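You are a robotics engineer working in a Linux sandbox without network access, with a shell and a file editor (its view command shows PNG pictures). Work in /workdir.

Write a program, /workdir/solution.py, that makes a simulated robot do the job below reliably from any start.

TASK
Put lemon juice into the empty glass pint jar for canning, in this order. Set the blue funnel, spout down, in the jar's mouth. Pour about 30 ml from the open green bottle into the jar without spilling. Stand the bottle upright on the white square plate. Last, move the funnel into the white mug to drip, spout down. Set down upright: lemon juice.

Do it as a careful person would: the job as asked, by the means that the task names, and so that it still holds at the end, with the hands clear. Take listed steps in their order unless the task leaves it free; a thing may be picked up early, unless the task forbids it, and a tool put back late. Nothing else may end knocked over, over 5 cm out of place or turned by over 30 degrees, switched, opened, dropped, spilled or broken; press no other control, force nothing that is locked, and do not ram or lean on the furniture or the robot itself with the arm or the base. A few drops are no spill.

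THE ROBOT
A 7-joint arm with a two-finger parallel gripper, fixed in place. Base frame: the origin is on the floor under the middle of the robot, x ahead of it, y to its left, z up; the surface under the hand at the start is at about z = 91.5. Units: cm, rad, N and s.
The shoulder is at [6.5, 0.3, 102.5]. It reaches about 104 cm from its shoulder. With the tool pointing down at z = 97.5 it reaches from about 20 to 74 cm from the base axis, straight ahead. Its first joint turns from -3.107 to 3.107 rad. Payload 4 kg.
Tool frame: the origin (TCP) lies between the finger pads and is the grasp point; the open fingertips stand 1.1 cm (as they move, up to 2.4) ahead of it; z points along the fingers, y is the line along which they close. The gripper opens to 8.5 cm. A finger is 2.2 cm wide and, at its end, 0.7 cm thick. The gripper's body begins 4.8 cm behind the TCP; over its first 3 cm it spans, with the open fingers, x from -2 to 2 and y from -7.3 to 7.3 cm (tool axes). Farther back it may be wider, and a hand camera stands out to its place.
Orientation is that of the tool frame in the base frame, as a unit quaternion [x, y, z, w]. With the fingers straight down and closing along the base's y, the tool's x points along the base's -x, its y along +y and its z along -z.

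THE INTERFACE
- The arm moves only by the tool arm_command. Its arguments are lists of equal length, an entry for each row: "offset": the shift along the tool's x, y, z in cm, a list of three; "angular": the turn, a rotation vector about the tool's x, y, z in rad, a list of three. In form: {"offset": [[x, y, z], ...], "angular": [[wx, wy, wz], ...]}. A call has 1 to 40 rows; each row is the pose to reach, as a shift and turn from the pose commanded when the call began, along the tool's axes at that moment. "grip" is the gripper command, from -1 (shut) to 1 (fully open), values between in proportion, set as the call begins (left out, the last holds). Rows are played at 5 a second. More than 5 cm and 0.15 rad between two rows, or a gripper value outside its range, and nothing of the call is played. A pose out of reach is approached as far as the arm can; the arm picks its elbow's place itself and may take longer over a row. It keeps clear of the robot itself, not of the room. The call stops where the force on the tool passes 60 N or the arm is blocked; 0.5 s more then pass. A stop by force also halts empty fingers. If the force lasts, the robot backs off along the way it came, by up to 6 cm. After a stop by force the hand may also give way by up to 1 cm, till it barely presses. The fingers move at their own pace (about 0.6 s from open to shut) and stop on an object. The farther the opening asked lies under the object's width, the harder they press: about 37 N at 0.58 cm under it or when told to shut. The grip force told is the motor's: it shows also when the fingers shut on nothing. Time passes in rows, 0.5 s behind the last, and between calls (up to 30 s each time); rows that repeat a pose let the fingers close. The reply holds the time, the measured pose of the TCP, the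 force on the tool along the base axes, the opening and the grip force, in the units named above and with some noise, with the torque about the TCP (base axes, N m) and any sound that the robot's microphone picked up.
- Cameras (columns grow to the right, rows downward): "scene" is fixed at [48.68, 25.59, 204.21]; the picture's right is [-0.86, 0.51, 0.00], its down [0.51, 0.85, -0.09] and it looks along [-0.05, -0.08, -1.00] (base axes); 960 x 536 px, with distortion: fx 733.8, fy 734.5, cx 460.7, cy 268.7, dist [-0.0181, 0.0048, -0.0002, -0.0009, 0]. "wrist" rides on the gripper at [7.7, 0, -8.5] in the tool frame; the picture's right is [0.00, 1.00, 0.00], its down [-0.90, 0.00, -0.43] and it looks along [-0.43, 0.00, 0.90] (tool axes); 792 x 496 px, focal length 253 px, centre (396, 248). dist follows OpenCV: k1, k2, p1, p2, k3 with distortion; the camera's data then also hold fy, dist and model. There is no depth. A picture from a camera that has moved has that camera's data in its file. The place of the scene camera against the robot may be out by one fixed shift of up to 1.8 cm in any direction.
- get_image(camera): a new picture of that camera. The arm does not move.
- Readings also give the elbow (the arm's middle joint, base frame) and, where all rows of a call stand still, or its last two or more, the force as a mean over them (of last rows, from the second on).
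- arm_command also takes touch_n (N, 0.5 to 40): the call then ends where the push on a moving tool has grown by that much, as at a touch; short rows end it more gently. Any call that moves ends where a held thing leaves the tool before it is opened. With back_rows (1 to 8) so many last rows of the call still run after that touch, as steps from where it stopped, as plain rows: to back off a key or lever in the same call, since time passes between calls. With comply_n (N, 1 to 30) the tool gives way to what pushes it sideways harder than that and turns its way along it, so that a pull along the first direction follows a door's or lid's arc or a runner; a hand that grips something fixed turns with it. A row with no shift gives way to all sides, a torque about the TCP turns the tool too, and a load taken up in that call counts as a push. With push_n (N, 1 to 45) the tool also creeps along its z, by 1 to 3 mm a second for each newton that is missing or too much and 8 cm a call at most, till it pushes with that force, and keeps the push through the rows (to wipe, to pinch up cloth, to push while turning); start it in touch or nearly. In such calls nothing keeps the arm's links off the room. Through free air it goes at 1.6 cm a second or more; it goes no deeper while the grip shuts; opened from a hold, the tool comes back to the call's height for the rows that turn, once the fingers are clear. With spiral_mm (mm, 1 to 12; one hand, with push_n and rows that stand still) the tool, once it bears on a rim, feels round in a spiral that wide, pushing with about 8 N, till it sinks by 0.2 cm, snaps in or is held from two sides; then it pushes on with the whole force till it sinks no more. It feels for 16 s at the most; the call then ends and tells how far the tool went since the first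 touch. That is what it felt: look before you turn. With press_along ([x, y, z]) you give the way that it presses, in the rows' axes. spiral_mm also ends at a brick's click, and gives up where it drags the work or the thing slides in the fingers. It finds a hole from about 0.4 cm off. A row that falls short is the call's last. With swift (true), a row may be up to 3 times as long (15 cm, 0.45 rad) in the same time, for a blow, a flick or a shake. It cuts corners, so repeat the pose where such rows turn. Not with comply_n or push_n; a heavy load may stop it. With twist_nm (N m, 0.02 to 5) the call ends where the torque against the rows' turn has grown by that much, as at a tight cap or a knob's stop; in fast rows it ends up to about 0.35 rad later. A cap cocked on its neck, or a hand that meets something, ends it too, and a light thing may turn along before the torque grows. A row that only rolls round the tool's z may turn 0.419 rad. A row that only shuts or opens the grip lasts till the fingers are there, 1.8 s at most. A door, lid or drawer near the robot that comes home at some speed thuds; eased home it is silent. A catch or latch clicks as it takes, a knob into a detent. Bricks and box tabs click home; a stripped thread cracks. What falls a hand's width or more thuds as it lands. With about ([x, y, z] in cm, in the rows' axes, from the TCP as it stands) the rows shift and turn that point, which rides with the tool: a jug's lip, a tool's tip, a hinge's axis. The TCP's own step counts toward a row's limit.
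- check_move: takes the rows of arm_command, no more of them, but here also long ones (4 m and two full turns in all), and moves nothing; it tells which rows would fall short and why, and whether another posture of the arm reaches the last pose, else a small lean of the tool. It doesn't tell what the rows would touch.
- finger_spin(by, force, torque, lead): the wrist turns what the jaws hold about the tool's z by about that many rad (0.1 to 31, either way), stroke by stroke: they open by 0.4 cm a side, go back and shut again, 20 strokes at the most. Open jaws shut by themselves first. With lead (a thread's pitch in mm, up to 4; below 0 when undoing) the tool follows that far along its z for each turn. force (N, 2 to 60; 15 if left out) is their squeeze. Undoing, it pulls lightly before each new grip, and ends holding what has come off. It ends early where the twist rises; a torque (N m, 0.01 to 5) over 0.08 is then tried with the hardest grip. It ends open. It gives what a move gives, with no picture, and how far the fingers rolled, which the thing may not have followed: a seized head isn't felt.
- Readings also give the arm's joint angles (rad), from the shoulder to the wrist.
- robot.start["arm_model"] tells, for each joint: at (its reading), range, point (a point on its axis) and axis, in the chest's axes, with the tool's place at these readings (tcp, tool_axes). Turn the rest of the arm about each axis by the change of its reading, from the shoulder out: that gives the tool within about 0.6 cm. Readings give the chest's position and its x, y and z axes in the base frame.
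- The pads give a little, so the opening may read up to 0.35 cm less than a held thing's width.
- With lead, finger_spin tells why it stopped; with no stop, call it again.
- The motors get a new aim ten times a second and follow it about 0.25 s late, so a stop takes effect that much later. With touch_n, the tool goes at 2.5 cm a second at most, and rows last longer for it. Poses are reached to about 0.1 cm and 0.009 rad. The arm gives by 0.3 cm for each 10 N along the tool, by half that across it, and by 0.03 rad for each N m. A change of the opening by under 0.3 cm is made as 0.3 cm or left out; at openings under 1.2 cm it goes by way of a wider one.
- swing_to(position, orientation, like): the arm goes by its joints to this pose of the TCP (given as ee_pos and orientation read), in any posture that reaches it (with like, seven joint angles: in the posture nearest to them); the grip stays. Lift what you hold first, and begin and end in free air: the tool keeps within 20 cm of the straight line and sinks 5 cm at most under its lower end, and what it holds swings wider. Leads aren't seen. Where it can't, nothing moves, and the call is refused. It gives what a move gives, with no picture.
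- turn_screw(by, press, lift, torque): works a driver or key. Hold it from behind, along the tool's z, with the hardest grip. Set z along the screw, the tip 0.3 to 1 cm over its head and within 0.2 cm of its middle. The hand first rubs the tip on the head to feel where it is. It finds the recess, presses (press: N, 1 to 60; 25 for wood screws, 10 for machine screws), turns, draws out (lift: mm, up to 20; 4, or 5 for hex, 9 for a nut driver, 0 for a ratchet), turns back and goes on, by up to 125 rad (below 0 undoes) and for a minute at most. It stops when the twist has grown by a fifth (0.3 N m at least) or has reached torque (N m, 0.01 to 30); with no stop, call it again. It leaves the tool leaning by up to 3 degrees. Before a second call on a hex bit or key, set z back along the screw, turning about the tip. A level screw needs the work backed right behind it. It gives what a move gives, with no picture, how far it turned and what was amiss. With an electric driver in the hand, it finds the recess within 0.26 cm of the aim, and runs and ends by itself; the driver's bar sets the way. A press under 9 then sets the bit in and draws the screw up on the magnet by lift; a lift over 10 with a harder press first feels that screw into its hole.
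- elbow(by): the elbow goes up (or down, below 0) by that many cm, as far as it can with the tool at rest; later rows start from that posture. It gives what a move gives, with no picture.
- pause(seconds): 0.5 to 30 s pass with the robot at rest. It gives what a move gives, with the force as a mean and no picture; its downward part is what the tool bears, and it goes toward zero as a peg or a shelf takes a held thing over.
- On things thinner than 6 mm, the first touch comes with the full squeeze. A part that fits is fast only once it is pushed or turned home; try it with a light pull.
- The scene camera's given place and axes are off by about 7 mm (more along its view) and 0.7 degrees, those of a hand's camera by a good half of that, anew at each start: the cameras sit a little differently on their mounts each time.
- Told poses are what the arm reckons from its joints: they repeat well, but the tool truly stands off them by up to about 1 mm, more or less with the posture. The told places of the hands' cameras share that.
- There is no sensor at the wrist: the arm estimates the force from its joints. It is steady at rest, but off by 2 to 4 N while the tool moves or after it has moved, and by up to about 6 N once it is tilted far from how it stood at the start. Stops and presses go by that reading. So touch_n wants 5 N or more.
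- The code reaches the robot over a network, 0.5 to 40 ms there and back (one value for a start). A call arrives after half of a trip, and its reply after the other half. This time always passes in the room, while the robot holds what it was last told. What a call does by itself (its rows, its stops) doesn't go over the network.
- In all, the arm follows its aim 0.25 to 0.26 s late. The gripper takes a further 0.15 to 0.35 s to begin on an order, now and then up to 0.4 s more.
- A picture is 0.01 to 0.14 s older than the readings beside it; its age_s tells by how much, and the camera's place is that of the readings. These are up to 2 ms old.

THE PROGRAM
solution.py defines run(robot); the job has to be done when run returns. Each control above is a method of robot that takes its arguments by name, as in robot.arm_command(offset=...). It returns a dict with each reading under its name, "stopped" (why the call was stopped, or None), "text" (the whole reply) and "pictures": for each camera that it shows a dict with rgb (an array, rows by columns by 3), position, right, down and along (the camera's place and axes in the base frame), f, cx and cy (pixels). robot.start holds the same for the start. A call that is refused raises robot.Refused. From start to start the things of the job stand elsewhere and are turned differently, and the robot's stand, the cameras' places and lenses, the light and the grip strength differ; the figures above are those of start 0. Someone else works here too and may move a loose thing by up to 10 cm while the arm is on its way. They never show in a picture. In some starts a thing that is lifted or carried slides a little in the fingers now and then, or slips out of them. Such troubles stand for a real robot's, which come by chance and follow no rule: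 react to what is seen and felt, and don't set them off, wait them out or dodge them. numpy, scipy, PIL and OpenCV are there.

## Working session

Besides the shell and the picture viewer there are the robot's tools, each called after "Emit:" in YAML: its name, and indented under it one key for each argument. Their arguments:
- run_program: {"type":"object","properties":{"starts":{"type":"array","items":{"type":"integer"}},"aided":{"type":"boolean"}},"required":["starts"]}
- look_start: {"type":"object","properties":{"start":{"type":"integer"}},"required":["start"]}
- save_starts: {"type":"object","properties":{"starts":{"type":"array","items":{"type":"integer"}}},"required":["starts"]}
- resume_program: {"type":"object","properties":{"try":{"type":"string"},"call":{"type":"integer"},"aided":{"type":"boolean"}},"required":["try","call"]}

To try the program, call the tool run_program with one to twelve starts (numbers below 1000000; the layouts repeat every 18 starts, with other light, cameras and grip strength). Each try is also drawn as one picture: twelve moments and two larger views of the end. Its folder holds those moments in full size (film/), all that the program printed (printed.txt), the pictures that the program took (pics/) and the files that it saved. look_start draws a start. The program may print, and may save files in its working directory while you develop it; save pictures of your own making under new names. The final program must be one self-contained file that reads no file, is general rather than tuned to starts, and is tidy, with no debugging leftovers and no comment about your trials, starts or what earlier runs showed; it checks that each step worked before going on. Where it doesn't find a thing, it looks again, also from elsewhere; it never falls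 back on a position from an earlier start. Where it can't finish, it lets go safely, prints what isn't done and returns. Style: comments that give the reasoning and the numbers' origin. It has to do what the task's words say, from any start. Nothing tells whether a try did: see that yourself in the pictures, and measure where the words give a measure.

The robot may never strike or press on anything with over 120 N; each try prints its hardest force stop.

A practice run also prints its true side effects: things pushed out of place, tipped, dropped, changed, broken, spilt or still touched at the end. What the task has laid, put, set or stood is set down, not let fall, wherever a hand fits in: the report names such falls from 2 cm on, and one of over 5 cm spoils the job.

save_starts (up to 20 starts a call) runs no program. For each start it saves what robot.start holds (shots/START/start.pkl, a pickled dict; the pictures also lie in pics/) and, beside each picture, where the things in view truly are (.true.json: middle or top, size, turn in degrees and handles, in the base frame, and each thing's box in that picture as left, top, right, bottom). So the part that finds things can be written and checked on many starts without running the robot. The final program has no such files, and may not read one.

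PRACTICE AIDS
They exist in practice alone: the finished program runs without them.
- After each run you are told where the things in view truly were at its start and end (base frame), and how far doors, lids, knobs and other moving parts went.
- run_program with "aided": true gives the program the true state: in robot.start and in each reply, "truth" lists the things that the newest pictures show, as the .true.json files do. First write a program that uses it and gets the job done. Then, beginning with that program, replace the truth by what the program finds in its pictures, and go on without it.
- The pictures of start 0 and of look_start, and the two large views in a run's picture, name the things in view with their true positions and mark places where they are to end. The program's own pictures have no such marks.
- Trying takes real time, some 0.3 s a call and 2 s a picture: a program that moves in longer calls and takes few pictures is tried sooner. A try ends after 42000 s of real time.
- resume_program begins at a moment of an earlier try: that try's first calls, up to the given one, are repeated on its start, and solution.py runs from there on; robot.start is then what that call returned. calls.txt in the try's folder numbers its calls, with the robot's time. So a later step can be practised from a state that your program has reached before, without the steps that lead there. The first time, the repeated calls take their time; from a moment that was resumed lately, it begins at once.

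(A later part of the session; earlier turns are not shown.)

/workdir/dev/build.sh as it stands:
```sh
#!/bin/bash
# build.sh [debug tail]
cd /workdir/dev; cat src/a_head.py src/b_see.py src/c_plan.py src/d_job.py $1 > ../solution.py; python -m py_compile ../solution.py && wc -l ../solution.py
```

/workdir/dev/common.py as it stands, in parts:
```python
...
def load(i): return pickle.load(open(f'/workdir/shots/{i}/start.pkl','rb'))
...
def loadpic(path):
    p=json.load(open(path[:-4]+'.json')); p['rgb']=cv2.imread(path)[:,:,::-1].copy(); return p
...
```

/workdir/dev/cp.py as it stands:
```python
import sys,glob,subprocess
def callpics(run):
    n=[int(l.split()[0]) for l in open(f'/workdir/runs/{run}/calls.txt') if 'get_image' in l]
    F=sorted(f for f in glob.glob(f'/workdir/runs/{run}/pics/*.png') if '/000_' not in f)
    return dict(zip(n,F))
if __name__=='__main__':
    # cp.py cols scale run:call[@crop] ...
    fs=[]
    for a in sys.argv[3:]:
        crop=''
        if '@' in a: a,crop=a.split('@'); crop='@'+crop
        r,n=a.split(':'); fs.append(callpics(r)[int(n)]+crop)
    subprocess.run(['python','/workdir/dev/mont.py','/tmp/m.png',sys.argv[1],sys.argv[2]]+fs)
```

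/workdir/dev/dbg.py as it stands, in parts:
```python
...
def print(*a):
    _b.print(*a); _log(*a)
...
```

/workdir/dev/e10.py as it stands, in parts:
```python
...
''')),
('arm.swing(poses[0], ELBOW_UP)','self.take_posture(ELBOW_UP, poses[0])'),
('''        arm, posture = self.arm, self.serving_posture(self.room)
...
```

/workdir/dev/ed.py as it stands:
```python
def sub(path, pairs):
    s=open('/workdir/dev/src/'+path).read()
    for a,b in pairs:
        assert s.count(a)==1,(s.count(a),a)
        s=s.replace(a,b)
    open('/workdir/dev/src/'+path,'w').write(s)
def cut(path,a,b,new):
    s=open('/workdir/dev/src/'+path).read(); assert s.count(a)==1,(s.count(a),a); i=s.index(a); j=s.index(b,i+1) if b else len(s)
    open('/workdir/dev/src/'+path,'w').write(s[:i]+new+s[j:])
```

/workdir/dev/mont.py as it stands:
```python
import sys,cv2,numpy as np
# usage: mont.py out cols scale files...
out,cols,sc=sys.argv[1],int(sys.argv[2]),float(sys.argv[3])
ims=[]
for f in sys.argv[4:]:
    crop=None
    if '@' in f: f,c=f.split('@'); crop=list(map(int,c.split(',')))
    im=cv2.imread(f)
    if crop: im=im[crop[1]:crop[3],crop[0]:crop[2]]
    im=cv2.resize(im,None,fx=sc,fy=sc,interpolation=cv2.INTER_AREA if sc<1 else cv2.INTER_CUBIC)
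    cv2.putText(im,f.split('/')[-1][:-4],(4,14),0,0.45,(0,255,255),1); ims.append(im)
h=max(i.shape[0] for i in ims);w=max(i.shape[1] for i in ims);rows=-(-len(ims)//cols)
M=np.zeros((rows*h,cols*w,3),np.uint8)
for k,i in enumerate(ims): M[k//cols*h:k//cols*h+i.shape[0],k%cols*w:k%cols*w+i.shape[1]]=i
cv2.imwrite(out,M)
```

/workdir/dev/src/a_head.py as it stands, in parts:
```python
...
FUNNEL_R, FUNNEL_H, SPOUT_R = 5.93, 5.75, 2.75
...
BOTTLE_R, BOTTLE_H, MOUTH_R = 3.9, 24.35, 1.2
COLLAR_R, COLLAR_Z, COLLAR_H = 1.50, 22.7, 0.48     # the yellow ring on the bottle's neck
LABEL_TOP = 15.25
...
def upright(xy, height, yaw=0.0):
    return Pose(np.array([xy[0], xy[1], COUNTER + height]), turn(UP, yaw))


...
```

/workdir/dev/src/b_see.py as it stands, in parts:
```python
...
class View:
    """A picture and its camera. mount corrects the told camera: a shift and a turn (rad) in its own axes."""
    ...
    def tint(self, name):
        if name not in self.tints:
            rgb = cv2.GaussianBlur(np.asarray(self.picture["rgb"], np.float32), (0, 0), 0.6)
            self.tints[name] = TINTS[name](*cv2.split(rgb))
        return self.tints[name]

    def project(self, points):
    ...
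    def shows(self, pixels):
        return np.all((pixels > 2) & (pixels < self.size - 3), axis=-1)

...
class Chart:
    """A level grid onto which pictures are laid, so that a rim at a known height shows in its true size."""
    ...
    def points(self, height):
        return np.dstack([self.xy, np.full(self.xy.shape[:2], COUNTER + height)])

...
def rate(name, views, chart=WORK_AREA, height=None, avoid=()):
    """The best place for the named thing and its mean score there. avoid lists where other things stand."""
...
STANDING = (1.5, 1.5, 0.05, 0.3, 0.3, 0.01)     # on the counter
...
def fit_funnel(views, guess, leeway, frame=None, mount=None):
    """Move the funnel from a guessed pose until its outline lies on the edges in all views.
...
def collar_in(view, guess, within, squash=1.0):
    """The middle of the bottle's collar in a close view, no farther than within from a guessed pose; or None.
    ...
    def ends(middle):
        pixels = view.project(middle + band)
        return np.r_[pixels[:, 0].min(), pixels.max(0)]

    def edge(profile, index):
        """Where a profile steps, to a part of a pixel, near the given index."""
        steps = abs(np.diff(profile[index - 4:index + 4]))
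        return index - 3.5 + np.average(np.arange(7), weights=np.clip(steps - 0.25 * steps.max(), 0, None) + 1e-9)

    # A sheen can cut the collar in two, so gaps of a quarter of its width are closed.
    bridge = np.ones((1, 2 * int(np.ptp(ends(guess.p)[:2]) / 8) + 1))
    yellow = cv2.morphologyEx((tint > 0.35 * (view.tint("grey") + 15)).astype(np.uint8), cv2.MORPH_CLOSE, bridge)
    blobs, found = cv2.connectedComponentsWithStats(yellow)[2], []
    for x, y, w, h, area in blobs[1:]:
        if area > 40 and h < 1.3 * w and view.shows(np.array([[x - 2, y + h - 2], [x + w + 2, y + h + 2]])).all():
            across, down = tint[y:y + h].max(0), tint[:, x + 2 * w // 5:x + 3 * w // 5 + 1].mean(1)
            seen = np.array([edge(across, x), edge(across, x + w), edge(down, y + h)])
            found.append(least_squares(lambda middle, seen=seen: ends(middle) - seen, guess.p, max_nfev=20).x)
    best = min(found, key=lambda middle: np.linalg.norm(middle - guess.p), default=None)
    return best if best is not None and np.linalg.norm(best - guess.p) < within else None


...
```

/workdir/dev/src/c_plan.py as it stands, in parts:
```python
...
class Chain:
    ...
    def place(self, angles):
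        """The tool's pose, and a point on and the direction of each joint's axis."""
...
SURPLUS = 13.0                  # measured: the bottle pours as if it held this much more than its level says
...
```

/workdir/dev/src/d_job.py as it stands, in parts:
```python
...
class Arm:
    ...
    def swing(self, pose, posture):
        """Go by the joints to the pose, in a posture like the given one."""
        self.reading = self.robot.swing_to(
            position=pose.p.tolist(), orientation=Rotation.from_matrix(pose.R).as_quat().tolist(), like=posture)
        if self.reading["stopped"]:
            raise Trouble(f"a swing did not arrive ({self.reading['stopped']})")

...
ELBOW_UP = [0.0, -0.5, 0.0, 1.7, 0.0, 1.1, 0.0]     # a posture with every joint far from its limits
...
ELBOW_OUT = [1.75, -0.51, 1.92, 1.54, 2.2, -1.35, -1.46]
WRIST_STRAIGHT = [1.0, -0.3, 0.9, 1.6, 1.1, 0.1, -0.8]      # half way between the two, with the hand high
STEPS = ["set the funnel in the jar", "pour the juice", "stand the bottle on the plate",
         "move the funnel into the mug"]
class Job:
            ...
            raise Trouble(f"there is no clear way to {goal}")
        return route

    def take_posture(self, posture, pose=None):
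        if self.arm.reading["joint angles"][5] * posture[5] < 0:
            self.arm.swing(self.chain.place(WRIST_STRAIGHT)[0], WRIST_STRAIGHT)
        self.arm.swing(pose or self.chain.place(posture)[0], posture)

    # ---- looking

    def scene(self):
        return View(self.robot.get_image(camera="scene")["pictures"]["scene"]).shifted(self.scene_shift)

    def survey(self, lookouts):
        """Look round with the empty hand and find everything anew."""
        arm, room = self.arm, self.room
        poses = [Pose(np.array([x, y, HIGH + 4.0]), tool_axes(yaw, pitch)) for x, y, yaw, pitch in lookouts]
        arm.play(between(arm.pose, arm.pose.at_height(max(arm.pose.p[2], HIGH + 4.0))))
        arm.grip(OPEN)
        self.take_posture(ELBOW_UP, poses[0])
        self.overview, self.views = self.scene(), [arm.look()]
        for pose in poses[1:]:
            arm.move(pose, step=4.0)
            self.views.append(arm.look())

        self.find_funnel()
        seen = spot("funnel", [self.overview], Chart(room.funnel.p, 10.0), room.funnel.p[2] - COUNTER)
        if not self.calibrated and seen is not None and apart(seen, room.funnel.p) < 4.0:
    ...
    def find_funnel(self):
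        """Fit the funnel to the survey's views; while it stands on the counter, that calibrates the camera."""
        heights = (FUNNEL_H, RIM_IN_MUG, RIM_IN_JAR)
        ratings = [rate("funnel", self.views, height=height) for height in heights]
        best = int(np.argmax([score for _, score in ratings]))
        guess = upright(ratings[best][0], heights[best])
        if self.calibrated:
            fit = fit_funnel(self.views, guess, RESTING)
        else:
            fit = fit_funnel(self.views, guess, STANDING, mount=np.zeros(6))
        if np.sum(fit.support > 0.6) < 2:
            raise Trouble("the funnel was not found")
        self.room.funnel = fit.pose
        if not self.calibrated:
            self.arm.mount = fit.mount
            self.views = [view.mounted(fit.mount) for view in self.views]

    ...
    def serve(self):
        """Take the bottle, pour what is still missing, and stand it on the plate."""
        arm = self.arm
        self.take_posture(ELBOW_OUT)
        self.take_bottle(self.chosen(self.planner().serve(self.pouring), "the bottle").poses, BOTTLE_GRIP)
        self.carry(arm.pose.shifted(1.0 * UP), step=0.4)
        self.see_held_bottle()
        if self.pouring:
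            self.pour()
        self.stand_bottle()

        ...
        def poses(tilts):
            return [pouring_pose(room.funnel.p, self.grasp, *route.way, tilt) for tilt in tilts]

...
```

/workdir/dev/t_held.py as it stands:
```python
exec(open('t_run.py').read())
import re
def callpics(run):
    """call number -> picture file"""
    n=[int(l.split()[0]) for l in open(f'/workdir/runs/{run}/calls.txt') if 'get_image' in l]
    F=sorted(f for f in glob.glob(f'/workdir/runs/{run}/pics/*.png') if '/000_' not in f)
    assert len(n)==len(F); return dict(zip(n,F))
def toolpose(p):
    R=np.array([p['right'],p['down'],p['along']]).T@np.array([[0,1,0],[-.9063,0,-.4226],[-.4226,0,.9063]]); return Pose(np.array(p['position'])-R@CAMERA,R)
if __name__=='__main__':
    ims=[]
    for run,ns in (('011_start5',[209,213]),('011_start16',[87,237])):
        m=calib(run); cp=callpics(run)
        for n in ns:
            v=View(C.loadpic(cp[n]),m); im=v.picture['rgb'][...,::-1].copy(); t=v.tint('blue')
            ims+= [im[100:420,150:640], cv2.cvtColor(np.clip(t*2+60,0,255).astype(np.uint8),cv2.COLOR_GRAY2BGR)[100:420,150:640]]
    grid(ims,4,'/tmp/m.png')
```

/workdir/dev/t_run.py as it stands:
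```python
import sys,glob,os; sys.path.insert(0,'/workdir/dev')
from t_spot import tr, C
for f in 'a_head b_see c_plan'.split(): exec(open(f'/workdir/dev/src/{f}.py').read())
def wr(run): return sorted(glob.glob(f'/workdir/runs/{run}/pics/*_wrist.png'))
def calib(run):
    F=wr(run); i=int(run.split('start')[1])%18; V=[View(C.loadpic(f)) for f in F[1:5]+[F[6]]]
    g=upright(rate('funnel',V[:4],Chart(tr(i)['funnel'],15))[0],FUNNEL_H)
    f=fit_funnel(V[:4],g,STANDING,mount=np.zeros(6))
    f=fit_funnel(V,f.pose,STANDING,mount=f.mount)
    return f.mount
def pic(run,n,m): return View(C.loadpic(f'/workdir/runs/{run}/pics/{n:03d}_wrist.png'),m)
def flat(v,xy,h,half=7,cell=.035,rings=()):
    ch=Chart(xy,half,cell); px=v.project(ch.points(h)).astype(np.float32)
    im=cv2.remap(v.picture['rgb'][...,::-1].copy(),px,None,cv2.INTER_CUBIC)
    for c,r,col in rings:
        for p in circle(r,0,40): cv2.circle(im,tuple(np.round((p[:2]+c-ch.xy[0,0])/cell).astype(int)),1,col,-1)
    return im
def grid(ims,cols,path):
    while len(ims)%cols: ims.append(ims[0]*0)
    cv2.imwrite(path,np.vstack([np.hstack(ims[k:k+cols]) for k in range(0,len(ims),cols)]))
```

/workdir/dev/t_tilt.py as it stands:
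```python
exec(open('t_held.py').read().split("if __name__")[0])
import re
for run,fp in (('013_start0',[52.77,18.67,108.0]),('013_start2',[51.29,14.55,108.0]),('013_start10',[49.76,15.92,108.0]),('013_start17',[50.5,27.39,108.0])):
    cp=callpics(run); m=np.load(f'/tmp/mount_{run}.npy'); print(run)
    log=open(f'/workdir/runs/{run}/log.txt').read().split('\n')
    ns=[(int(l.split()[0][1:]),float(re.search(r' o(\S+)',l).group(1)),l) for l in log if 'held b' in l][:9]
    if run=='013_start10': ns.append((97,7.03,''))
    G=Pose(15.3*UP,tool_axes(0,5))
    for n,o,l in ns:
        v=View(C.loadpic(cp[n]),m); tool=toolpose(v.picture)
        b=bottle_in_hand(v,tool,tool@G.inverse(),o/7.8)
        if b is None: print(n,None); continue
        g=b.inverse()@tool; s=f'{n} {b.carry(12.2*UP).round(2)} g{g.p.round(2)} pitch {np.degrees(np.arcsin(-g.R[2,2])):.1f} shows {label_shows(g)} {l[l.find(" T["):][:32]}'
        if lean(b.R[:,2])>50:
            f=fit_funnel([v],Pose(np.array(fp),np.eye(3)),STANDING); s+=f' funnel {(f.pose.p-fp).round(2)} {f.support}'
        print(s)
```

View /tmp/m.png

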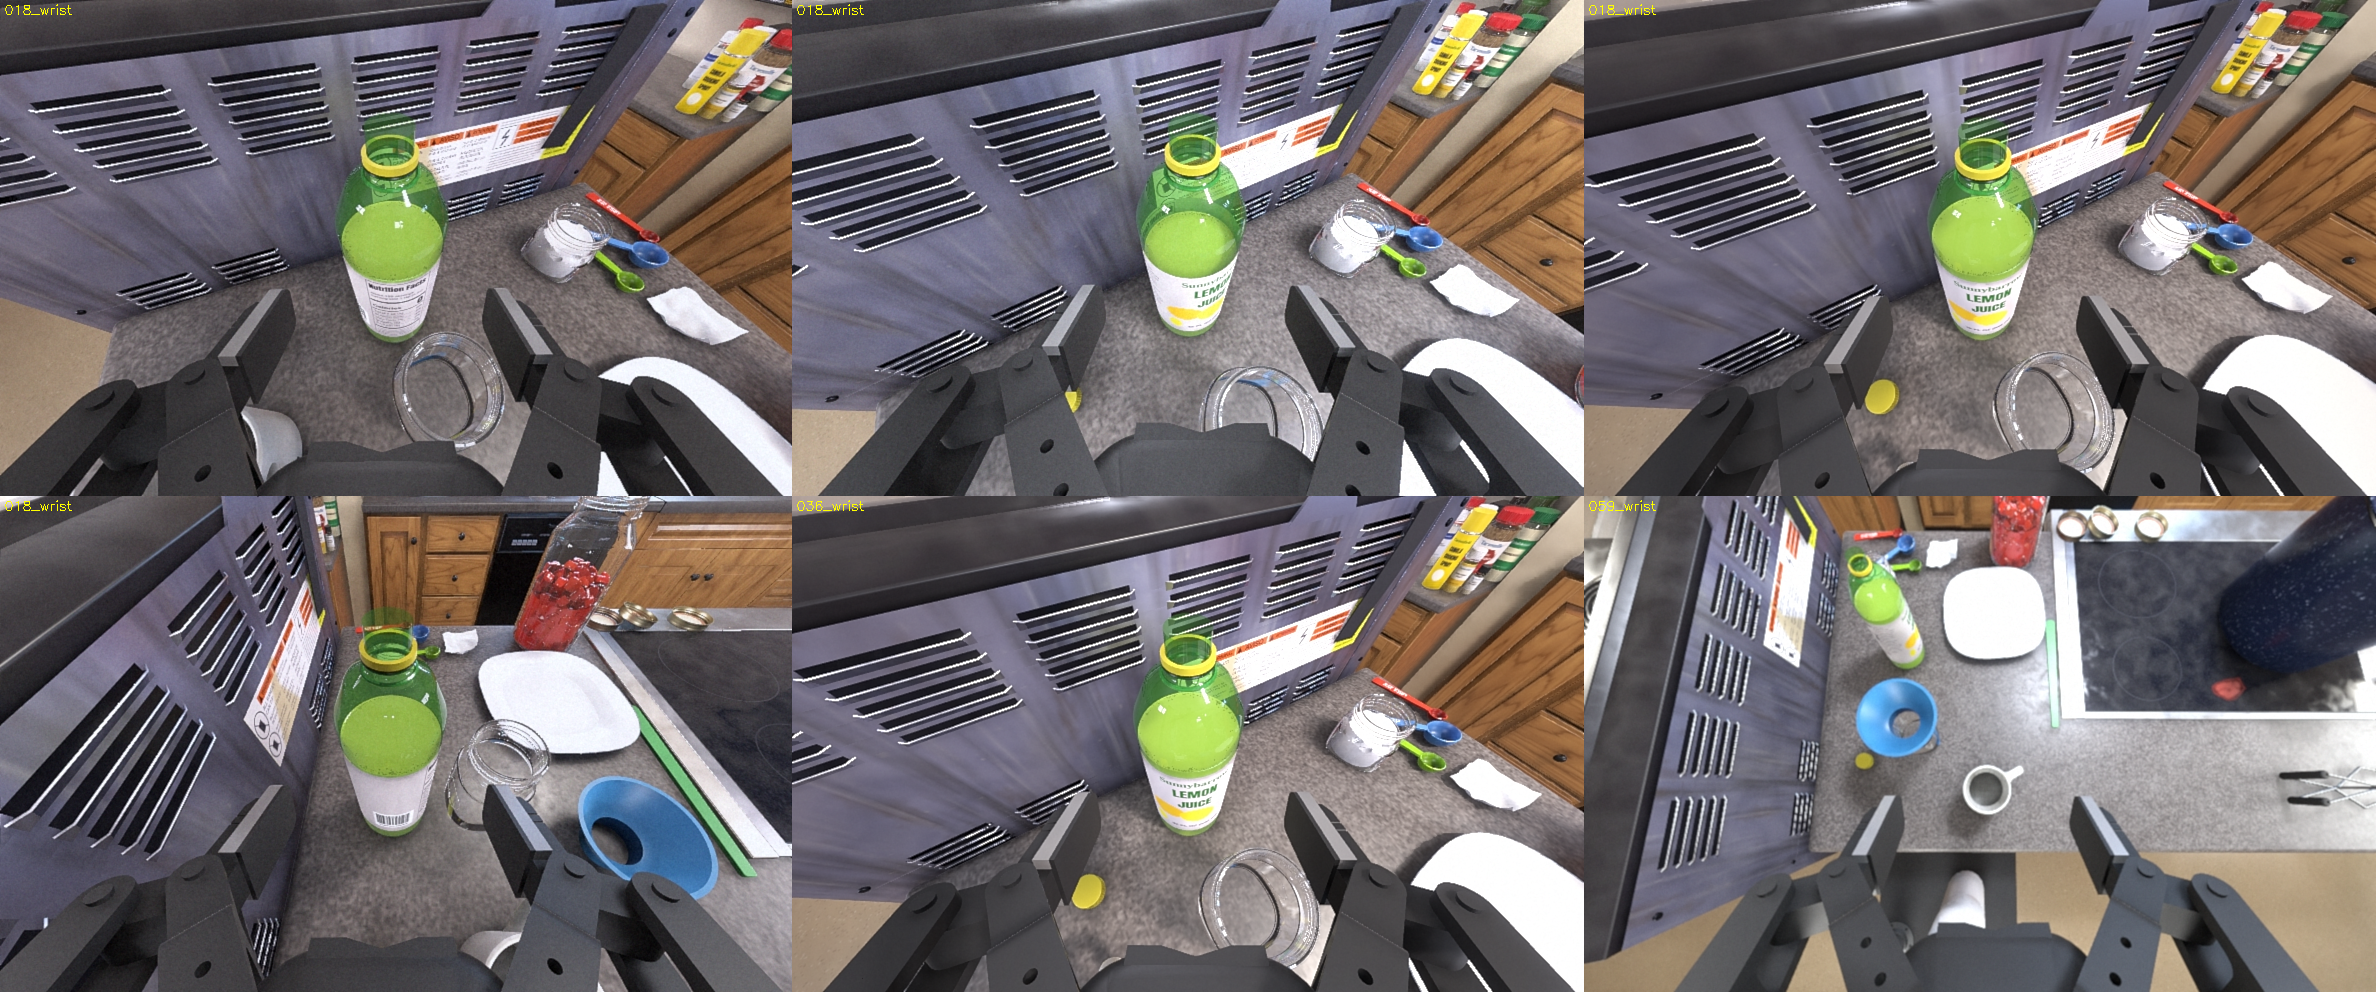

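```bash
cd /workdir/dev; cat > e12.py <<'EOF'
from ed import *
sub('d_job.py', [
('WRIST_STRAIGHT = [1.0, -0.3, 0.9, 1.6, 1.1, 0.1, -0.8]      # half way between the two, with the hand high\n',''),
('self.take_posture(ELBOW_UP, poses[0])','arm.swing(poses[0], ELBOW_UP)'),
('self.take_posture(ELBOW_OUT)','arm.swing(self.chain.place(ELBOW_OUT)[0], ELBOW_OUT)'),
('        if np.sum(fit.support > 0.6) < 2:\n','        if np.sort(fit.support)[-2:].mean() < 0.65:     # in the other views the fingers may hide it\n'),
])
cut('d_job.py','    def take_posture','    # ---- looking','')
sub('b_see.py', [
('''    # A sheen can cut the collar in two, so gaps of a quarter of its width are closed.
    bridge = np.ones((1, 2 * int(np.ptp(ends(guess.p)[:2]) / 8) + 1))
    yellow = cv2.morphologyEx((tint > 0.35 * (view.tint("grey") + 15)).astype(np.uint8), cv2.MORPH_CLOSE, bridge)
    blobs, found = cv2.connectedComponentsWithStats(yellow)[2], []
    for x, y, w, h, area in blobs[1:]:
''','''    # A sheen can cut the collar in two, so the blobs are also taken with gaps of a quarter of its width closed.
    yellow, found = (tint > 0.35 * (view.tint("grey") + 15)).astype(np.uint8), []
    closed = cv2.morphologyEx(yellow, cv2.MORPH_CLOSE, np.ones((1, 2 * int(np.ptp(ends(guess.p)[:2]) / 8) + 1)))
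    blobs = np.vstack([cv2.connectedComponentsWithStats(mask)[2][1:] for mask in (yellow, closed)])
    for x, y, w, h, area in blobs:
'''),
])
EOF
python e12.py; ./build.sh dbg.py; cat > t_col.py <<'EOF'
exec(open('t_held.py').read().split("if __name__")[0])
for run,n,xy in (('015_start0',15,(52.5,29)),('015_start2',15,(53.4,27.4)),('015_start10',15,(50.9,28.1)),('015_start10',30,(50.9,28.1)),('013_start0',15,(52.5,29))):
    m=np.load(f'/tmp/mount_013_{run[4:]}.npy'); v=View(C.loadpic(callpics(run)[n]),m)
    c=collar_in(v,upright(xy,COLLAR_Z),1.5); print(run,n,None if c is None else (c-upright(xy,COLLAR_Z).p).round(2))
EOF
python t_col.py; python t_tilt.py | grep -A12 start10 | tail -3
```

```text
1350 ../solution.py
015_start0 15 [-0.   -0.4   0.28]
015_start2 15 [-0.3  -0.39  0.35]
015_start10 15 [-0.18 -0.54  0.56]
015_start10 30 [-0.18 -0.58  0.59]
013_start0 15 [-0.39 -0.1   0.25]
97 [ 62.62  15.85 110.62] g[-0.24  0.02 14.98] pitch 6.5 shows True  funnel [-0.28 -0.11 -0.04] [0.97]
013_start17
67 [ 63.43  21.48 103.74] g[ 0.    0.06 16.32] pitch 5.0 shows False  T[63.5, 21.8, 103.7] tilt0 z[91
```

```bash
cd /workdir/dev; sed -i 's/^COLLAR_R, COLLAR_Z, COLLAR_H = 1.50, 22.7, 0.48     #/COLLAR_R, COLLAR_Z, COLLAR_H = 1.525, 22.7, 0.48    #/' src/a_head.py; ./build.sh dbg.py; grep -n "^COLLAR_R" ../solution.py
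```

```text
1350 ../solution.py
28:COLLAR_R, COLLAR_Z, COLLAR_H = 1.525, 22.7, 0.48    # the yellow ring on the bottle's neck
```

Emit:
run_program:
  starts: [0,10,1,3]
  aided: true

```text
start 0: the program ran to its end; ended at 293 s after 152 calls; force stops 0; side effects: none; picture: runs/017_start0/film.png
truly, at the start (base frame, cm): canning funnel middle [47.7, 4.5, 94.4], turned 11.0 degrees; pint jar middle [52.8, 18.7, 97.9], turned -180.0 degrees; lemon juice bottle middle [52.5, 29.0, 103.7], turned 20.0 degrees; square plate middle [70.3, 3.3, 92.6], turned -86.0 degrees; mug middle [37.5, 18.9, 96.2], turned -30.0 degrees; bubble remover middle [56.7, -9.4, 91.8], turned 0.0 degrees; bottle cap middle [37.0, 30.0, 92.2], turned -90.0 degrees
truly, at the end (base frame, cm): canning funnel middle [36.0, 19.7, 101.7], turned 41.0 degrees; pint jar middle [52.8, 18.7, 97.9], turned -180.0 degrees; lemon juice bottle middle [70.0, 3.3, 104.1], turned -7.0 degrees; square plate middle [70.3, 3.3, 92.6], turned -86.0 degrees; mug middle [37.5, 18.9, 96.2], turned -30.0 degrees; bubble remover middle [56.7, -9.4, 91.8], turned 0.0 degrees
truly, parts that move: rubber strap turns from 0 (shut) to 120 (open) degrees: 0 at the start, 0 to 0 on the way, 0 at the end
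Done: 31 ml poured.

start 10: the program ran to its end; ended at 280 s after 143 calls; force stops 0; side effects: none; picture: runs/017_start10/film.png
truly, at the start (base frame, cm): canning funnel middle [49.1, -4.6, 94.4], turned 172.0 degrees; pint jar middle [49.6, 16.1, 97.9], turned 89.0 degrees; lemon juice bottle middle [50.9, 28.1, 103.7], turned -144.0 degrees; square plate middle [70.3, -1.7, 92.6], turned -86.0 degrees; mug middle [36.4, 13.2, 96.2], turned 68.0 degrees; bubble remover middle [56.7, -14.4, 91.8], turned 0.0 degrees
truly, at the end (base frame, cm): canning funnel middle [35.7, 11.4, 101.7], turned -149.0 degrees; pint jar middle [49.6, 16.1, 97.9], turned 89.0 degrees; lemon juice bottle middle [70.8, -1.4, 104.1], turned 176.0 degrees; square plate middle [70.3, -1.7, 92.6], turned -86.0 degrees; mug middle [36.4, 13.2, 96.2], turned 68.0 degrees; bubble remover middle [56.7, -14.4, 91.8], turned 0.0 degrees
truly, parts that move: rubber strap turns from 0 (shut) to 120 (open) degrees: 0 at the start, 0 to 0 on the way, 0 at the end
Done: 29 ml poured.

start 1: the program ran to its end; ended at 236 s after 128 calls; force stops 0; side effects: none; picture: runs/017_start1/film.png
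truly, at the start (base frame, cm): canning funnel middle [50.8, -5.8, 94.4], turned 175.0 degrees; pint jar middle [41.9, 8.6, 97.9], turned -168.0 degrees; lemon juice bottle middle [61.2, 12.6, 103.7], turned -116.0 degrees; square plate middle [70.3, -6.7, 92.6], turned -86.0 degrees; mug middle [32.3, -6.4, 96.2], turned -60.0 degrees; bubble remover middle [56.7, -19.4, 91.8], turned 0.0 degrees
truly, at the end (base frame, cm): canning funnel middle [31.5, -4.9, 101.6], turned -167.0 degrees; pint jar middle [41.9, 8.6, 97.9], turned -168.0 degrees; lemon juice bottle middle [70.0, -6.4, 104.1], turned -141.0 degrees; square plate middle [70.3, -6.7, 92.6], turned -86.0 degrees; mug middle [32.3, -6.4, 96.2], turned -60.0 degrees; bubble remover middle [56.7, -19.4, 91.8], turned 0.0 degrees
truly, parts that move: rubber strap turns from 0 (shut) to 120 (open) degrees: 0 at the start, 0 to 0 on the way, 0 at the end
Done: 30 ml poured.

start 3: the program ran to its end; ended at 234 s after 119 calls; force stops 0; side effects: none; picture: runs/017_start3/film.png
truly, at the start (base frame, cm): canning funnel middle [54.6, 5.5, 94.4], turned -84.0 degrees; pint jar middle [39.9, 6.6, 97.9], turned -46.0 degrees; lemon juice bottle middle [51.0, 23.4, 103.7], turned -156.0 degrees; square plate middle [75.3, -1.7, 92.6], turned -86.0 degrees; mug middle [37.1, -11.7, 96.2], turned -151.0 degrees
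truly, at the end (base frame, cm): canning funnel middle [38.8, -10.8, 101.7], turned -86.0 degrees; pint jar middle [39.9, 6.6, 97.9], turned -46.0 degrees; lemon juice bottle middle [75.2, -1.7, 104.1], turned 149.0 degrees; square plate middle [75.3, -1.7, 92.6], turned -86.0 degrees; mug middle [37.1, -11.7, 96.2], turned -151.0 degrees; bubble remover middle [61.7, -14.4, 91.8], turned 0.0 degrees
truly, parts that move: rubber strap turns from 0 (shut) to 120 (open) degrees: 0 at the start, 0 to 0 on the way, 0 at the end
Done: 27 ml poured.
```

```bash
cd /workdir/runs; cp ../solution.py ../dev/good_017.py; for s in 0 10 1 3; do echo == $s; grep -v "^   supp\|swing" 017_start$s/log.txt | grep "juice\|held b\|route the p\|lower\|seated\|Done" | cut -c1-150; done; cd ../dev; for s in 0 10 1 3; do grep "juice [0-9]" ../runs/017_start$s/log.txt | tail -1 | cut -d' ' -f1; done
```

```text
== 0
#22 lower 1.3000000000000114
#53 lower 1.103427564341274
#55 t114 seated [52.74 18.53]  T[52.8, 18.7, 97.9] tilt0 z[91.5, 104.3]
#76 t158 held b [ 64.26  33.31 104.54] lean1.1 [-0.45  0.11 14.86] o7.07 g36.0  T[64.1, 33.4, 104.5] tilt1 z[92.3, 116.8]
#78 t160 held b [ 64.24  33.33 104.55] lean1.0 [-0.46  0.1  14.87] o7.07 g35.8  T[64.1, 33.4, 104.6] tilt1 z[92.3, 116.8]
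#78 t160 juice 697.7
dip juice667.7 want30.0 [73.67 81.65] 19
route the pouring place: gap2.9 cost3.6 (90, -1)
#83 t168 held b [ 65.53  18.73 116.18] lean1.0 [-0.49  0.18 14.88] o7.07 g35.6  T[65.4, 18.7, 116.2] tilt0 z[104.0, 128.4]
#83 t168 juice 696.4
dip juice696.4 want29.0 [72.6  80.82] 18
#86 t175 held b [ 65.66  18.49 110.36] lean72.4 [-0.43  0.09 14.89] o7.12 g36.7  T[65.6, 18.6, 110.3] tilt72 z[102.6, 117.9]
#92 t189 held b [ 65.54  18.71 116.21] lean1.0 [-0.46  0.12 14.88] o7.07 g35.5  T[65.4, 18.7, 116.2] tilt1 z[104.0, 128.4]
#92 t189 juice 670.8
dip juice670.8 want3.4 [73.56 80.95] 7
#95 t195 held b [ 65.68  18.55 110.53] lean73.0 [-0.45  0.04 14.87] o7.12 g37.4  T[65.7, 18.6, 110.5] tilt73 z[102.9, 118.0]
#101 t208 held b [ 65.58  18.66 116.21] lean0.4 [-0.49  0.19 14.89] o7.07 g35.8  T[65.4, 18.7, 116.2] tilt0 z[104.0, 128.4]
#101 t208 juice 665.6
route the plate: gap4.1 cost0.1 
#105 t213 held b [ 70.17   3.5  107.36] lean0.5 [-0.47  0.16 14.9 ] o7.07 g35.4  T[70.0, 3.5, 107.3] tilt0 z[95.2, 119.5]
#107 lower 0.9976008922977826
#108 t217 held b [ 70.21   3.35 104.12] lean0.3 [-0.46  0.13 14.88] o7.07 g35.9  T[70.1, 3.4, 104.1] tilt0 z[91.9, 116.3]
#139 lower 1.0445256197453574
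#141 t279 seated [35.78 19.56]  T[37.5, 18.9, 96.2] tilt0 z[91.5, 101.0]
Done: 31 ml poured.
== 10
#22 lower 1.3000000000000114
#53 lower 1.1152260382710608
#55 t117 seated [49.8  15.83]  T[49.6, 16.1, 97.9] tilt0 z[91.5, 104.3]
#76 t168 held b [ 63.22  29.44 104.74] lean0.3 [-0.49  0.07 14.66] o7.12 g33.9  T[63.1, 29.6, 104.5] tilt0 z[92.3, 116.7]
#78 t170 held b [ 63.22  29.47 104.74] lean0.1 [-0.51  0.07 14.67] o7.12 g33.5  T[63.1, 29.6, 104.6] tilt0 z[92.4, 116.8]
#78 t170 juice 726.3
dip juice696.3 want30.0 [72.6  80.74] 19
route the pouring place: gap2.9 cost1.7 (80, -1)
#83 t179 held b [ 62.42  13.68 116.11] lean0.5 [-0.52  0.09 14.66] o7.12 g33.2  T[62.4, 13.8, 115.9] tilt0 z[103.7, 128.1]
#83 t179 juice 725.5
dip juice725.5 want29.0 [71.29 79.82] 18
#86 t186 held b [ 62.45  13.64 110.63] lean71.3 [-0.5  -0.04 14.64] o7.16 g34.3  T[62.7, 13.8, 110.6] tilt71 z[101.8, 119.4]
#92 t199 held b [ 62.47  13.8  116.14] lean1.6 [-0.58  0.12 14.72] o7.12 g33.0  T[62.4, 13.9, 116.0] tilt1 z[103.8, 128.2]
#92 t199 juice 696.2
route the plate: gap4.9 cost0.2 
#96 t206 held b [ 70.55  -1.91 107.3 ] lean1.3 [-0.5   0.07 14.65] o7.12 g33.1  T[70.6, -1.7, 107.1] tilt1 z[94.8, 119.4]
#98 lower 1.2151027828921173
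#99 t209 held b [ 70.69  -1.67 104.28] lean0.2 [-0.53  0.09 14.7 ] o7.16 g33.4  T[70.7, -1.5, 104.1] tilt1 z[91.9, 116.3]
#130 lower 1.171991380813182
#132 t266 seated [35.84 11.18]  T[36.4, 13.2, 96.2] tilt0 z[91.5, 101.0]
Done: 29 ml poured.
== 1
#29 lower 0.968185855363842
#31 t62 seated [41.76  8.56]  T[41.9, 8.6, 97.9] tilt0 z[91.5, 104.3]
#52 t109 held b [ 61.63  12.7  104.49] lean0.5 [-0.52  0.12 15.02] o7.18 g26.1  T[61.4, 12.7, 104.6] tilt0 z[92.4, 116.8]
#54 t111 held b [ 61.6  12.7 104.5] lean0.4 [-0.51  0.12 15.01] o7.18 g26.0  T[61.4, 12.7, 104.6] tilt0 z[92.4, 116.8]
#54 t111 juice 737.2
dip juice707.2 want30.0 [72.15 80.38] 19
route the pouring place: gap2.9 cost3.4 (100, -1)
#59 t119 held b [ 54.26  10.65 116.27] lean0.1 [-0.53  0.14 14.99] o7.18 g26.2  T[54.1, 10.5, 116.3] tilt1 z[104.1, 128.6]
#59 t119 juice 738.1
dip juice738.1 want29.0 [70.64 79.34] 18
#62 t126 held b [ 54.36  10.77 110.42] lean70.4 [-0.47  0.05 14.98] o7.26 g26.5  T[54.2, 10.8, 110.4] tilt70 z[102.0, 118.8]
#68 t140 held b [ 54.35  10.89 116.13] lean1.4 [-0.54  0.15 15.03] o7.18 g25.9  T[54.2, 10.8, 116.2] tilt1 z[104.0, 128.5]
#68 t140 juice 712.4
dip juice712.4 want3.4 [71.91 79.48] 7
#71 t146 held b [ 54.35  10.7  110.55] lean71.9 [-0.49  0.05 14.98] o7.26 g26.6  T[54.2, 10.7, 110.5] tilt72 z[102.4, 118.7]
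#77 t157 held b [ 54.37  10.82 116.19] lean1.5 [-0.53  0.15 15.01] o7.18 g26.4  T[54.2, 10.7, 116.3] tilt1 z[104.0, 128.5]
#77 t157 juice 708.1
route the plate: gap4.6 cost0.6 
#81 t164 held b [ 70.07  -6.53 107.22] lean1.0 [-0.5   0.11 14.99] o7.18 g26.0  T[69.9, -6.4, 107.3] tilt1 z[95.1, 119.6]
#83 lower 0.8927457647027524
#84 t168 held b [ 70.17  -6.44 103.99] lean1.0 [-0.51  0.11 15.  ] o7.18 g25.2  T[70.0, -6.4, 104.1] tilt0 z[91.9, 116.3]
#115 lower 1.0541206291220817
#117 t222 seated [31.29 -4.87]  T[32.3, -6.4, 96.2] tilt0 z[91.5, 101.0]
Done: 30 ml poured.
== 3
#29 lower 0.9855203550876013
#31 t60 seated [40.04  6.51]  T[39.9, 6.6, 97.9] tilt0 z[91.5, 104.3]
#52 t112 held b [ 50.83  23.64 104.73] lean0.3 [-0.72 -0.05 14.79] o6.84 g33.7  T[50.9, 23.6, 104.6] tilt0 z[92.4, 116.8]
#54 t114 held b [ 50.83  23.63 104.71] lean0.3 [-0.71 -0.05 14.79] o6.84 g33.6  T[50.9, 23.6, 104.6] tilt0 z[92.4, 116.8]
#54 t114 juice 769.4
dip juice739.4 want30.0 [70.56 79.21] 19
route the pouring place: gap2.9 cost3.3 (100, -1)
#59 t123 held b [ 52.55   8.82 116.15] lean0.6 [-0.72 -0.01 14.76] o6.84 g33.4  T[52.6, 8.8, 116.0] tilt1 z[103.8, 128.2]
#59 t123 juice 769.8
dip juice769.8 want29.0 [68.65 77.92] 18
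#62 t129 held b [ 52.52   8.74 110.39] lean68.4 [-0.74 -0.03 14.74] o6.88 g35.0  T[52.7, 8.7, 110.4] tilt68 z[102.3, 118.5]
#68 t143 held b [ 52.59   8.74 116.16] lean0.5 [-0.74 -0.   14.76] o6.84 g33.6  T[52.6, 8.7, 116.0] tilt1 z[103.8, 128.3]
#68 t143 juice 742.5
route the plate: gap5.4 cost0.4 
#72 t151 held b [ 75.23  -1.49 107.36] lean0.6 [-0.77  0.02 14.77] o6.84 g34.3  T[75.2, -1.6, 107.2] tilt0 z[95.0, 119.4]
#74 lower 1.135883774050484
#75 t155 held b [ 75.29  -1.53 104.23] lean0.0 [-0.76  0.02 14.78] o6.84 g34.1  T[75.2, -1.6, 104.1] tilt1 z[91.9, 116.3]
#106 lower 0.9758686776957006
#108 t213 seated [ 38.85 -10.94]  T[37.1, -11.7, 96.2] tilt0 z[91.5, 101.0]
Done: 27 ml poured.
#101
#92
#77
#68
```

```bash
cd /workdir/dev; for s in 0 10 1 3; do grep " funnel \[" ../runs/017_start$s/log.txt | tail -1 | cut -d' ' -f1;  grep "survey" ../runs/017_start$s/log.txt | tail -1 | cut -d' ' -f1; done; python cp.py 3 0.8 017_start0:125 017_start0:148 017_start0:150 017_start10:116 017_start10:139 017_start10:141 017_start1:101 017_start1:124 017_start1:126 017_start3:92 017_start3:115 017_start3:117
```

```text
#125
#152
#116
#143
#101
#128
#92
#119
```

View /tmp/m.png

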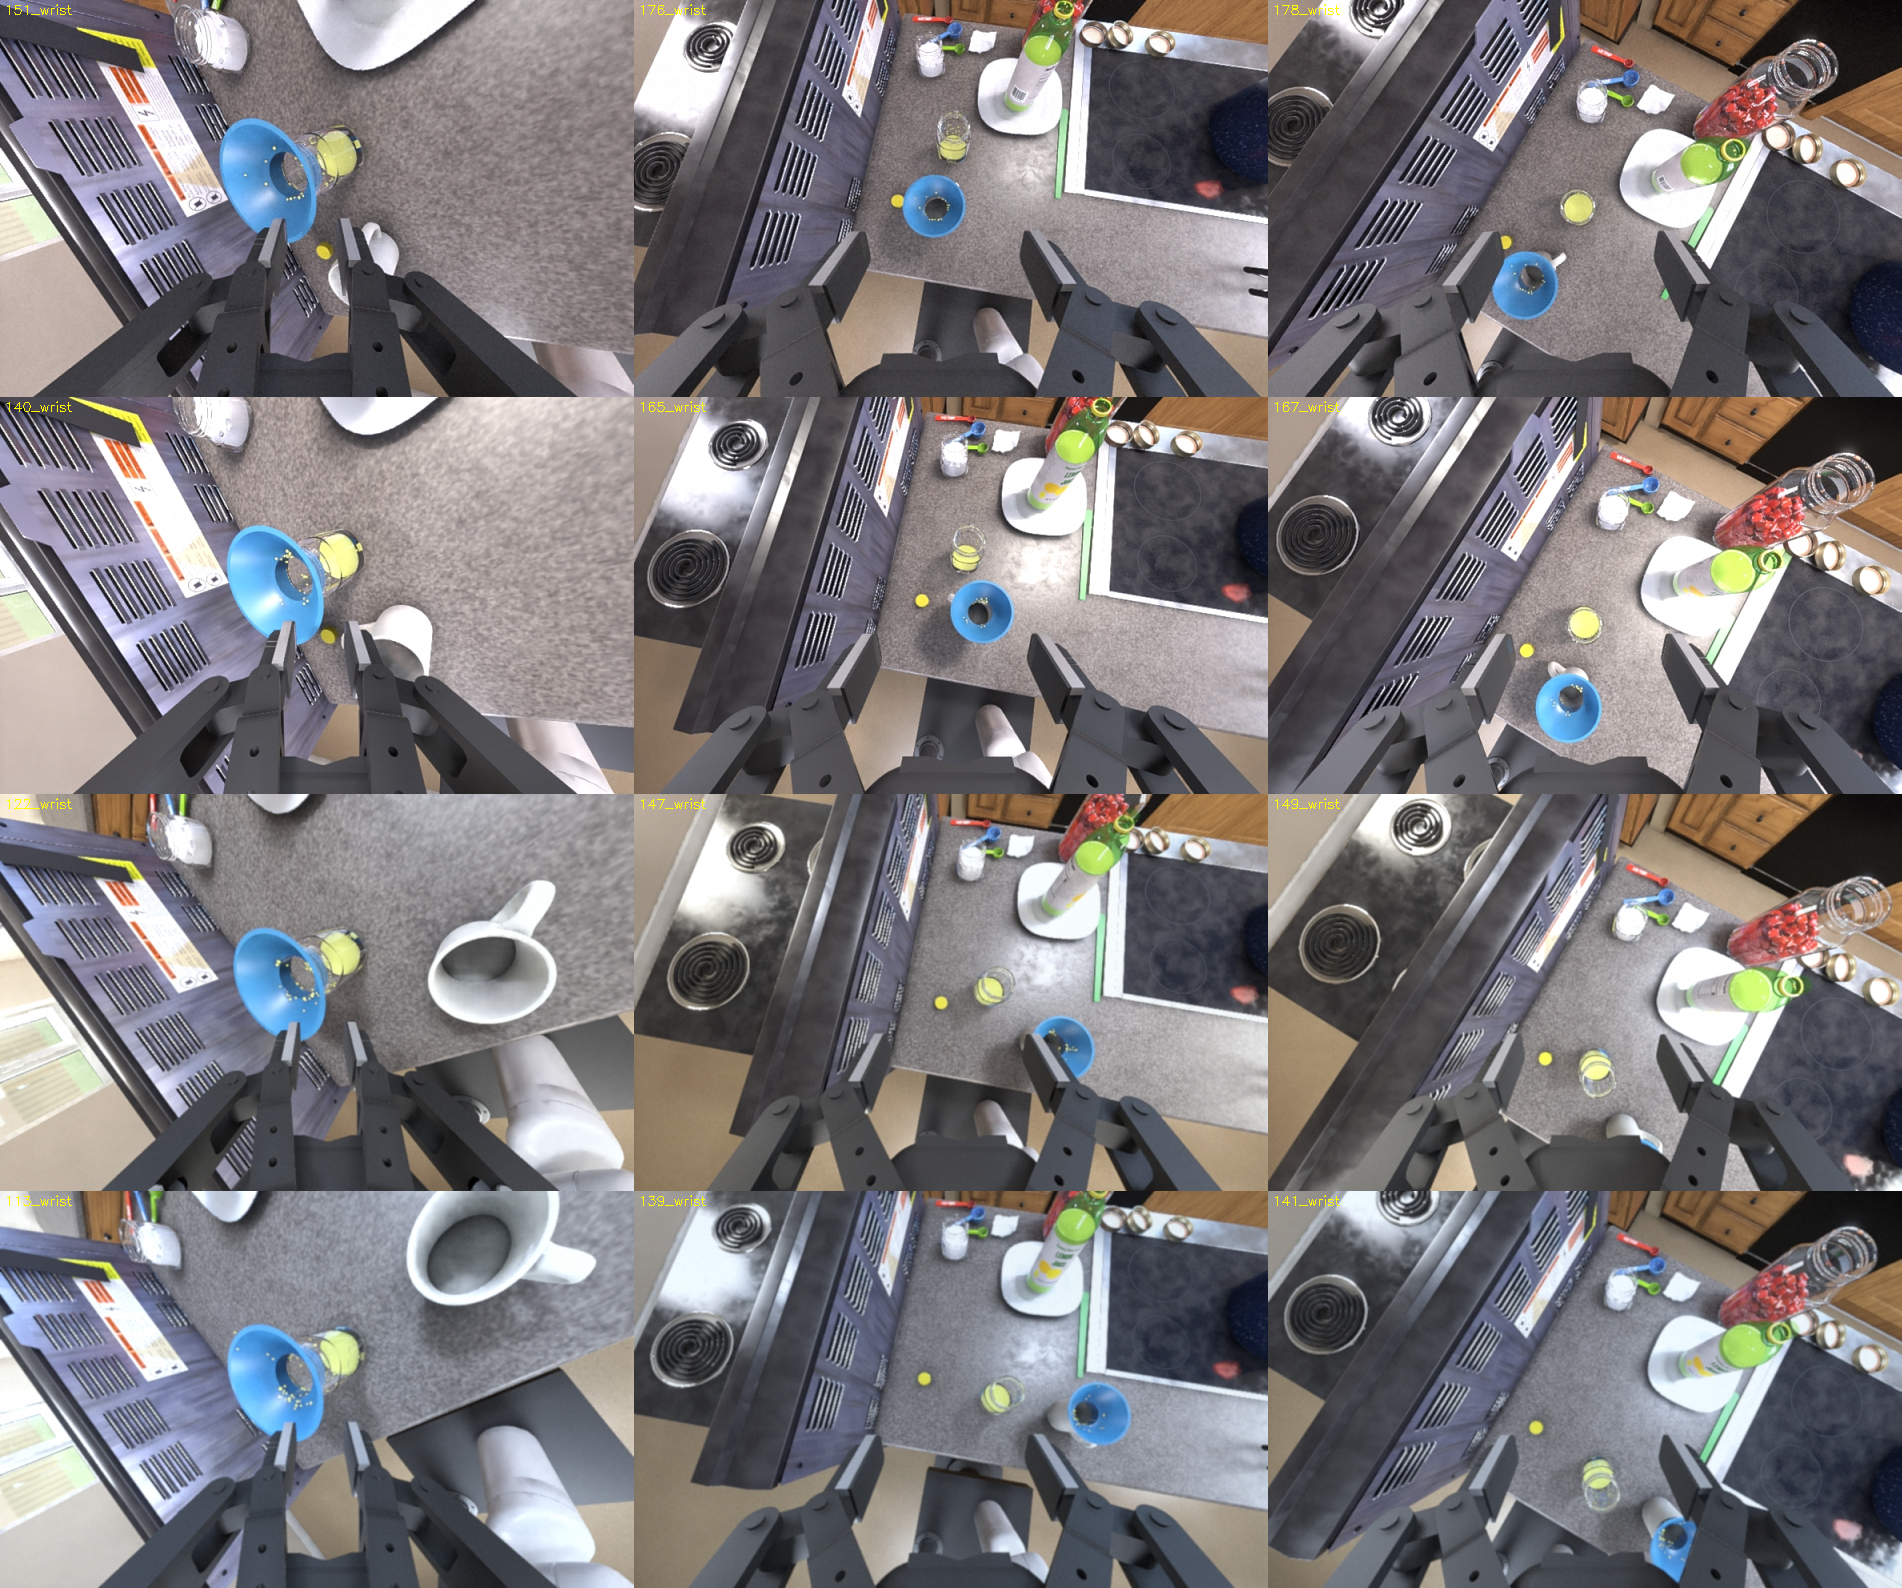

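```bash
cd /workdir/dev; cat > jarvol.py <<'EOF'
exec(open('t_held.py').read().split("if __name__")[0])
import re
def mount_of(run):
    cp=callpics(run); log=open(f'/workdir/runs/{run}/log.txt').read().split('\n')
    k=[j for j,l in enumerate(log) if 'held f' in l][0]
    near=[int(l.split()[0][1:]) for l in log[:k] if ' funnel [' in l][-1]; sv=[int(l.split()[0][1:]) for l in log[:k] if 'survey' in l][-1]
    V=[View(C.loadpic(cp[c])) for c in (sv-6,sv-4,sv-2,sv,near)]
    g=upright(rate('funnel',V[:4])[0],FUNNEL_H)
    f=fit_funnel(V[:4],g,STANDING,mount=np.zeros(6)); return fit_funnel(V,f.pose,STANDING,mount=f.mount).mount
if __name__=='__main__':
  ims=[]
  for run in sys.argv[1:]:
    cp=callpics(run); m=mount_of(run); log=open(f'/workdir/runs/{run}/log.txt').read().split('\n')
    l=[l for l in log if 'survey' in l][-2]; xy=np.array(re.search(r'jar\[(.*?)\]',l).group(1).split(),float); n0=int(l.split()[0][1:])
    V=[View(C.loadpic(cp[c]),m) for c in cp if c>=n0-6 and 'wrist' in cp[c]]
    ch=Chart(xy,5.5,.04)
    def mask(v,h):
        px=v.project(ch.points(h)); ok=v.shows(px).all()
        im=cv2.remap(v.picture['rgb'].astype(np.float32),px.astype(np.float32),None,cv2.INTER_LINEAR)
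        y=(im[...,1]-im[...,2]); return np.clip((y-15)/45,0,1)*(im[...,0]>.8*im[...,1])*ok
    ar=np.array([mask(v,1.5).sum()*.0016 for v in V]); use=[v for v,a in zip(V,ar) if a>0.75*np.sort(ar)[-2]]
    hs=np.arange(0.6,2.6,.05)
    def sc(h):
        M=np.array([mask(v,h) for v in use]); return (M.mean(0)**2).sum()/(M**2).mean(0).sum()
    s=np.array([sc(h) for h in hs]); k=s.argmax(); c=np.polyfit(hs[max(k-5,0):k+6],s[max(k-5,0):k+6],2); h=-c[1]/2/c[0]
    M=np.median([mask(v,h) for v in use],0); pts=cv2.findNonZero((M>.5).astype(np.uint8)); A=cv2.contourArea(cv2.convexHull(pts))*.0016
    print(run,len(use),f'level {h:.2f} area {A:.1f}',[l for l in log if 'Done' in l]); ims.append(cv2.cvtColor((M*255).astype(np.uint8),cv2.COLOR_GRAY2BGR))
  grid(ims,4,'/tmp/m.png')
EOF
python jarvol.py 017_start0 017_start10 017_start1 017_start3 013_start17
```

```text
017_start0 7 level 1.09 area 35.2 ['Done: 31 ml poured.']
017_start10 7 level 1.87 area 35.7 ['Done: 29 ml poured.']
017_start1 7 level 1.57 area 36.5 ['Done: 30 ml poured.']
017_start3 7 level 1.55 area 34.8 ['Done: 27 ml poured.']
013_start17 6 level 0.97 area 38.2 ['Done: 31 ml poured.']
```

```bash
cd /workdir/dev
python -c "
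import cv2;print(cv2.imread('/workdir/runs/017_start0/film/03_'+__import__('os').listdir('/workdir/runs/017_start0/film')[0][3:]) is None)"; ls ../runs/017_start0/film; python - <<'EOF'
import cv2,glob
for f in sorted(glob.glob('/workdir/runs/017_start0/film/*'))[:2]+['/workdir/runs/017_start0/pics/000_scene.png']: print(f,cv2.imread(f).shape)
EOF
cat t_spot.py | head -20; python mont.py /tmp/m.png 4 0.5 ../runs/017_start1/film/*.png ../runs/017_start1/pics/00[05]_scene.png
```

```text
True
00_0s.png
01_16s.png
02_48s.png
03_65s.png
04_86s.png
05_105s.png
06_129s.png
07_160s.png
08_194s.png
09_238s.png
10_267s.png
11_293s.png
/workdir/runs/017_start0/film/00_0s.png (400, 640, 3)
/workdir/runs/017_start0/film/01_16s.png (400, 640, 3)
/workdir/runs/017_start0/pics/000_scene.png (536, 960, 3)
import common as C, sys, time
exec(open('src/a_head.py').read()); exec(open('src/b_see.py').read())
N={'funnel':'canning funnel','bottle':'lemon juice bottle','jar':'pint jar'}
def tr(i):
    T=C.truth(i); o={k:np.array(T[v]['centre'][:2]) for k,v in N.items() if v in T}
    for k,t in T.items():
        if 'mug' in k: o['mug']=np.array(t['centre'][:2])-1.9*heading(t['yaw'])[:2]
        if 'plate' in k: o['plate']=np.array(t['centre'][:2])
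        if 'gallon' in k: o['berries']=np.array(t['centre'][:2])
    return o
if __name__=='__main__':
  for n in sys.argv[1:]:
    print(n)
    for i in range(18 if n=='000_scene' else 12):
        v=View(C.load(i)['pictures']['scene'] if n=='000_scene' else C.loadpic(f'../runs/009_start{i}/pics/{n}.png')); T=tr(i); s=f'{i:2d} '
        for k,kind in KINDS.items():
            if k not in T: continue
            sc=kind.score(WORK_AREA,v,kind.height)*v.shows(v.project(WORK_AREA.points(kind.height))); near=WORK_AREA.distance(T[k])<(6 if k in('plate','berries') else 4)
            xy,b=WORK_AREA.peak(sc*near); xo,o=WORK_AREA.peak(sc*(WORK_AREA.distance(T[k])>(12 if k in('plate','berries') else 6)))
            s+=f'{k[:3]} {b:.2f}/{o:.2f} e{apart(xy,T[k]):.1f} | '[ WARN:0@0.007] global loadsave.cpp:275 findDecoder imread_('/workdir/runs/017_start0/film/03_160s.png'): can't open/read file: check file path/integrity
```

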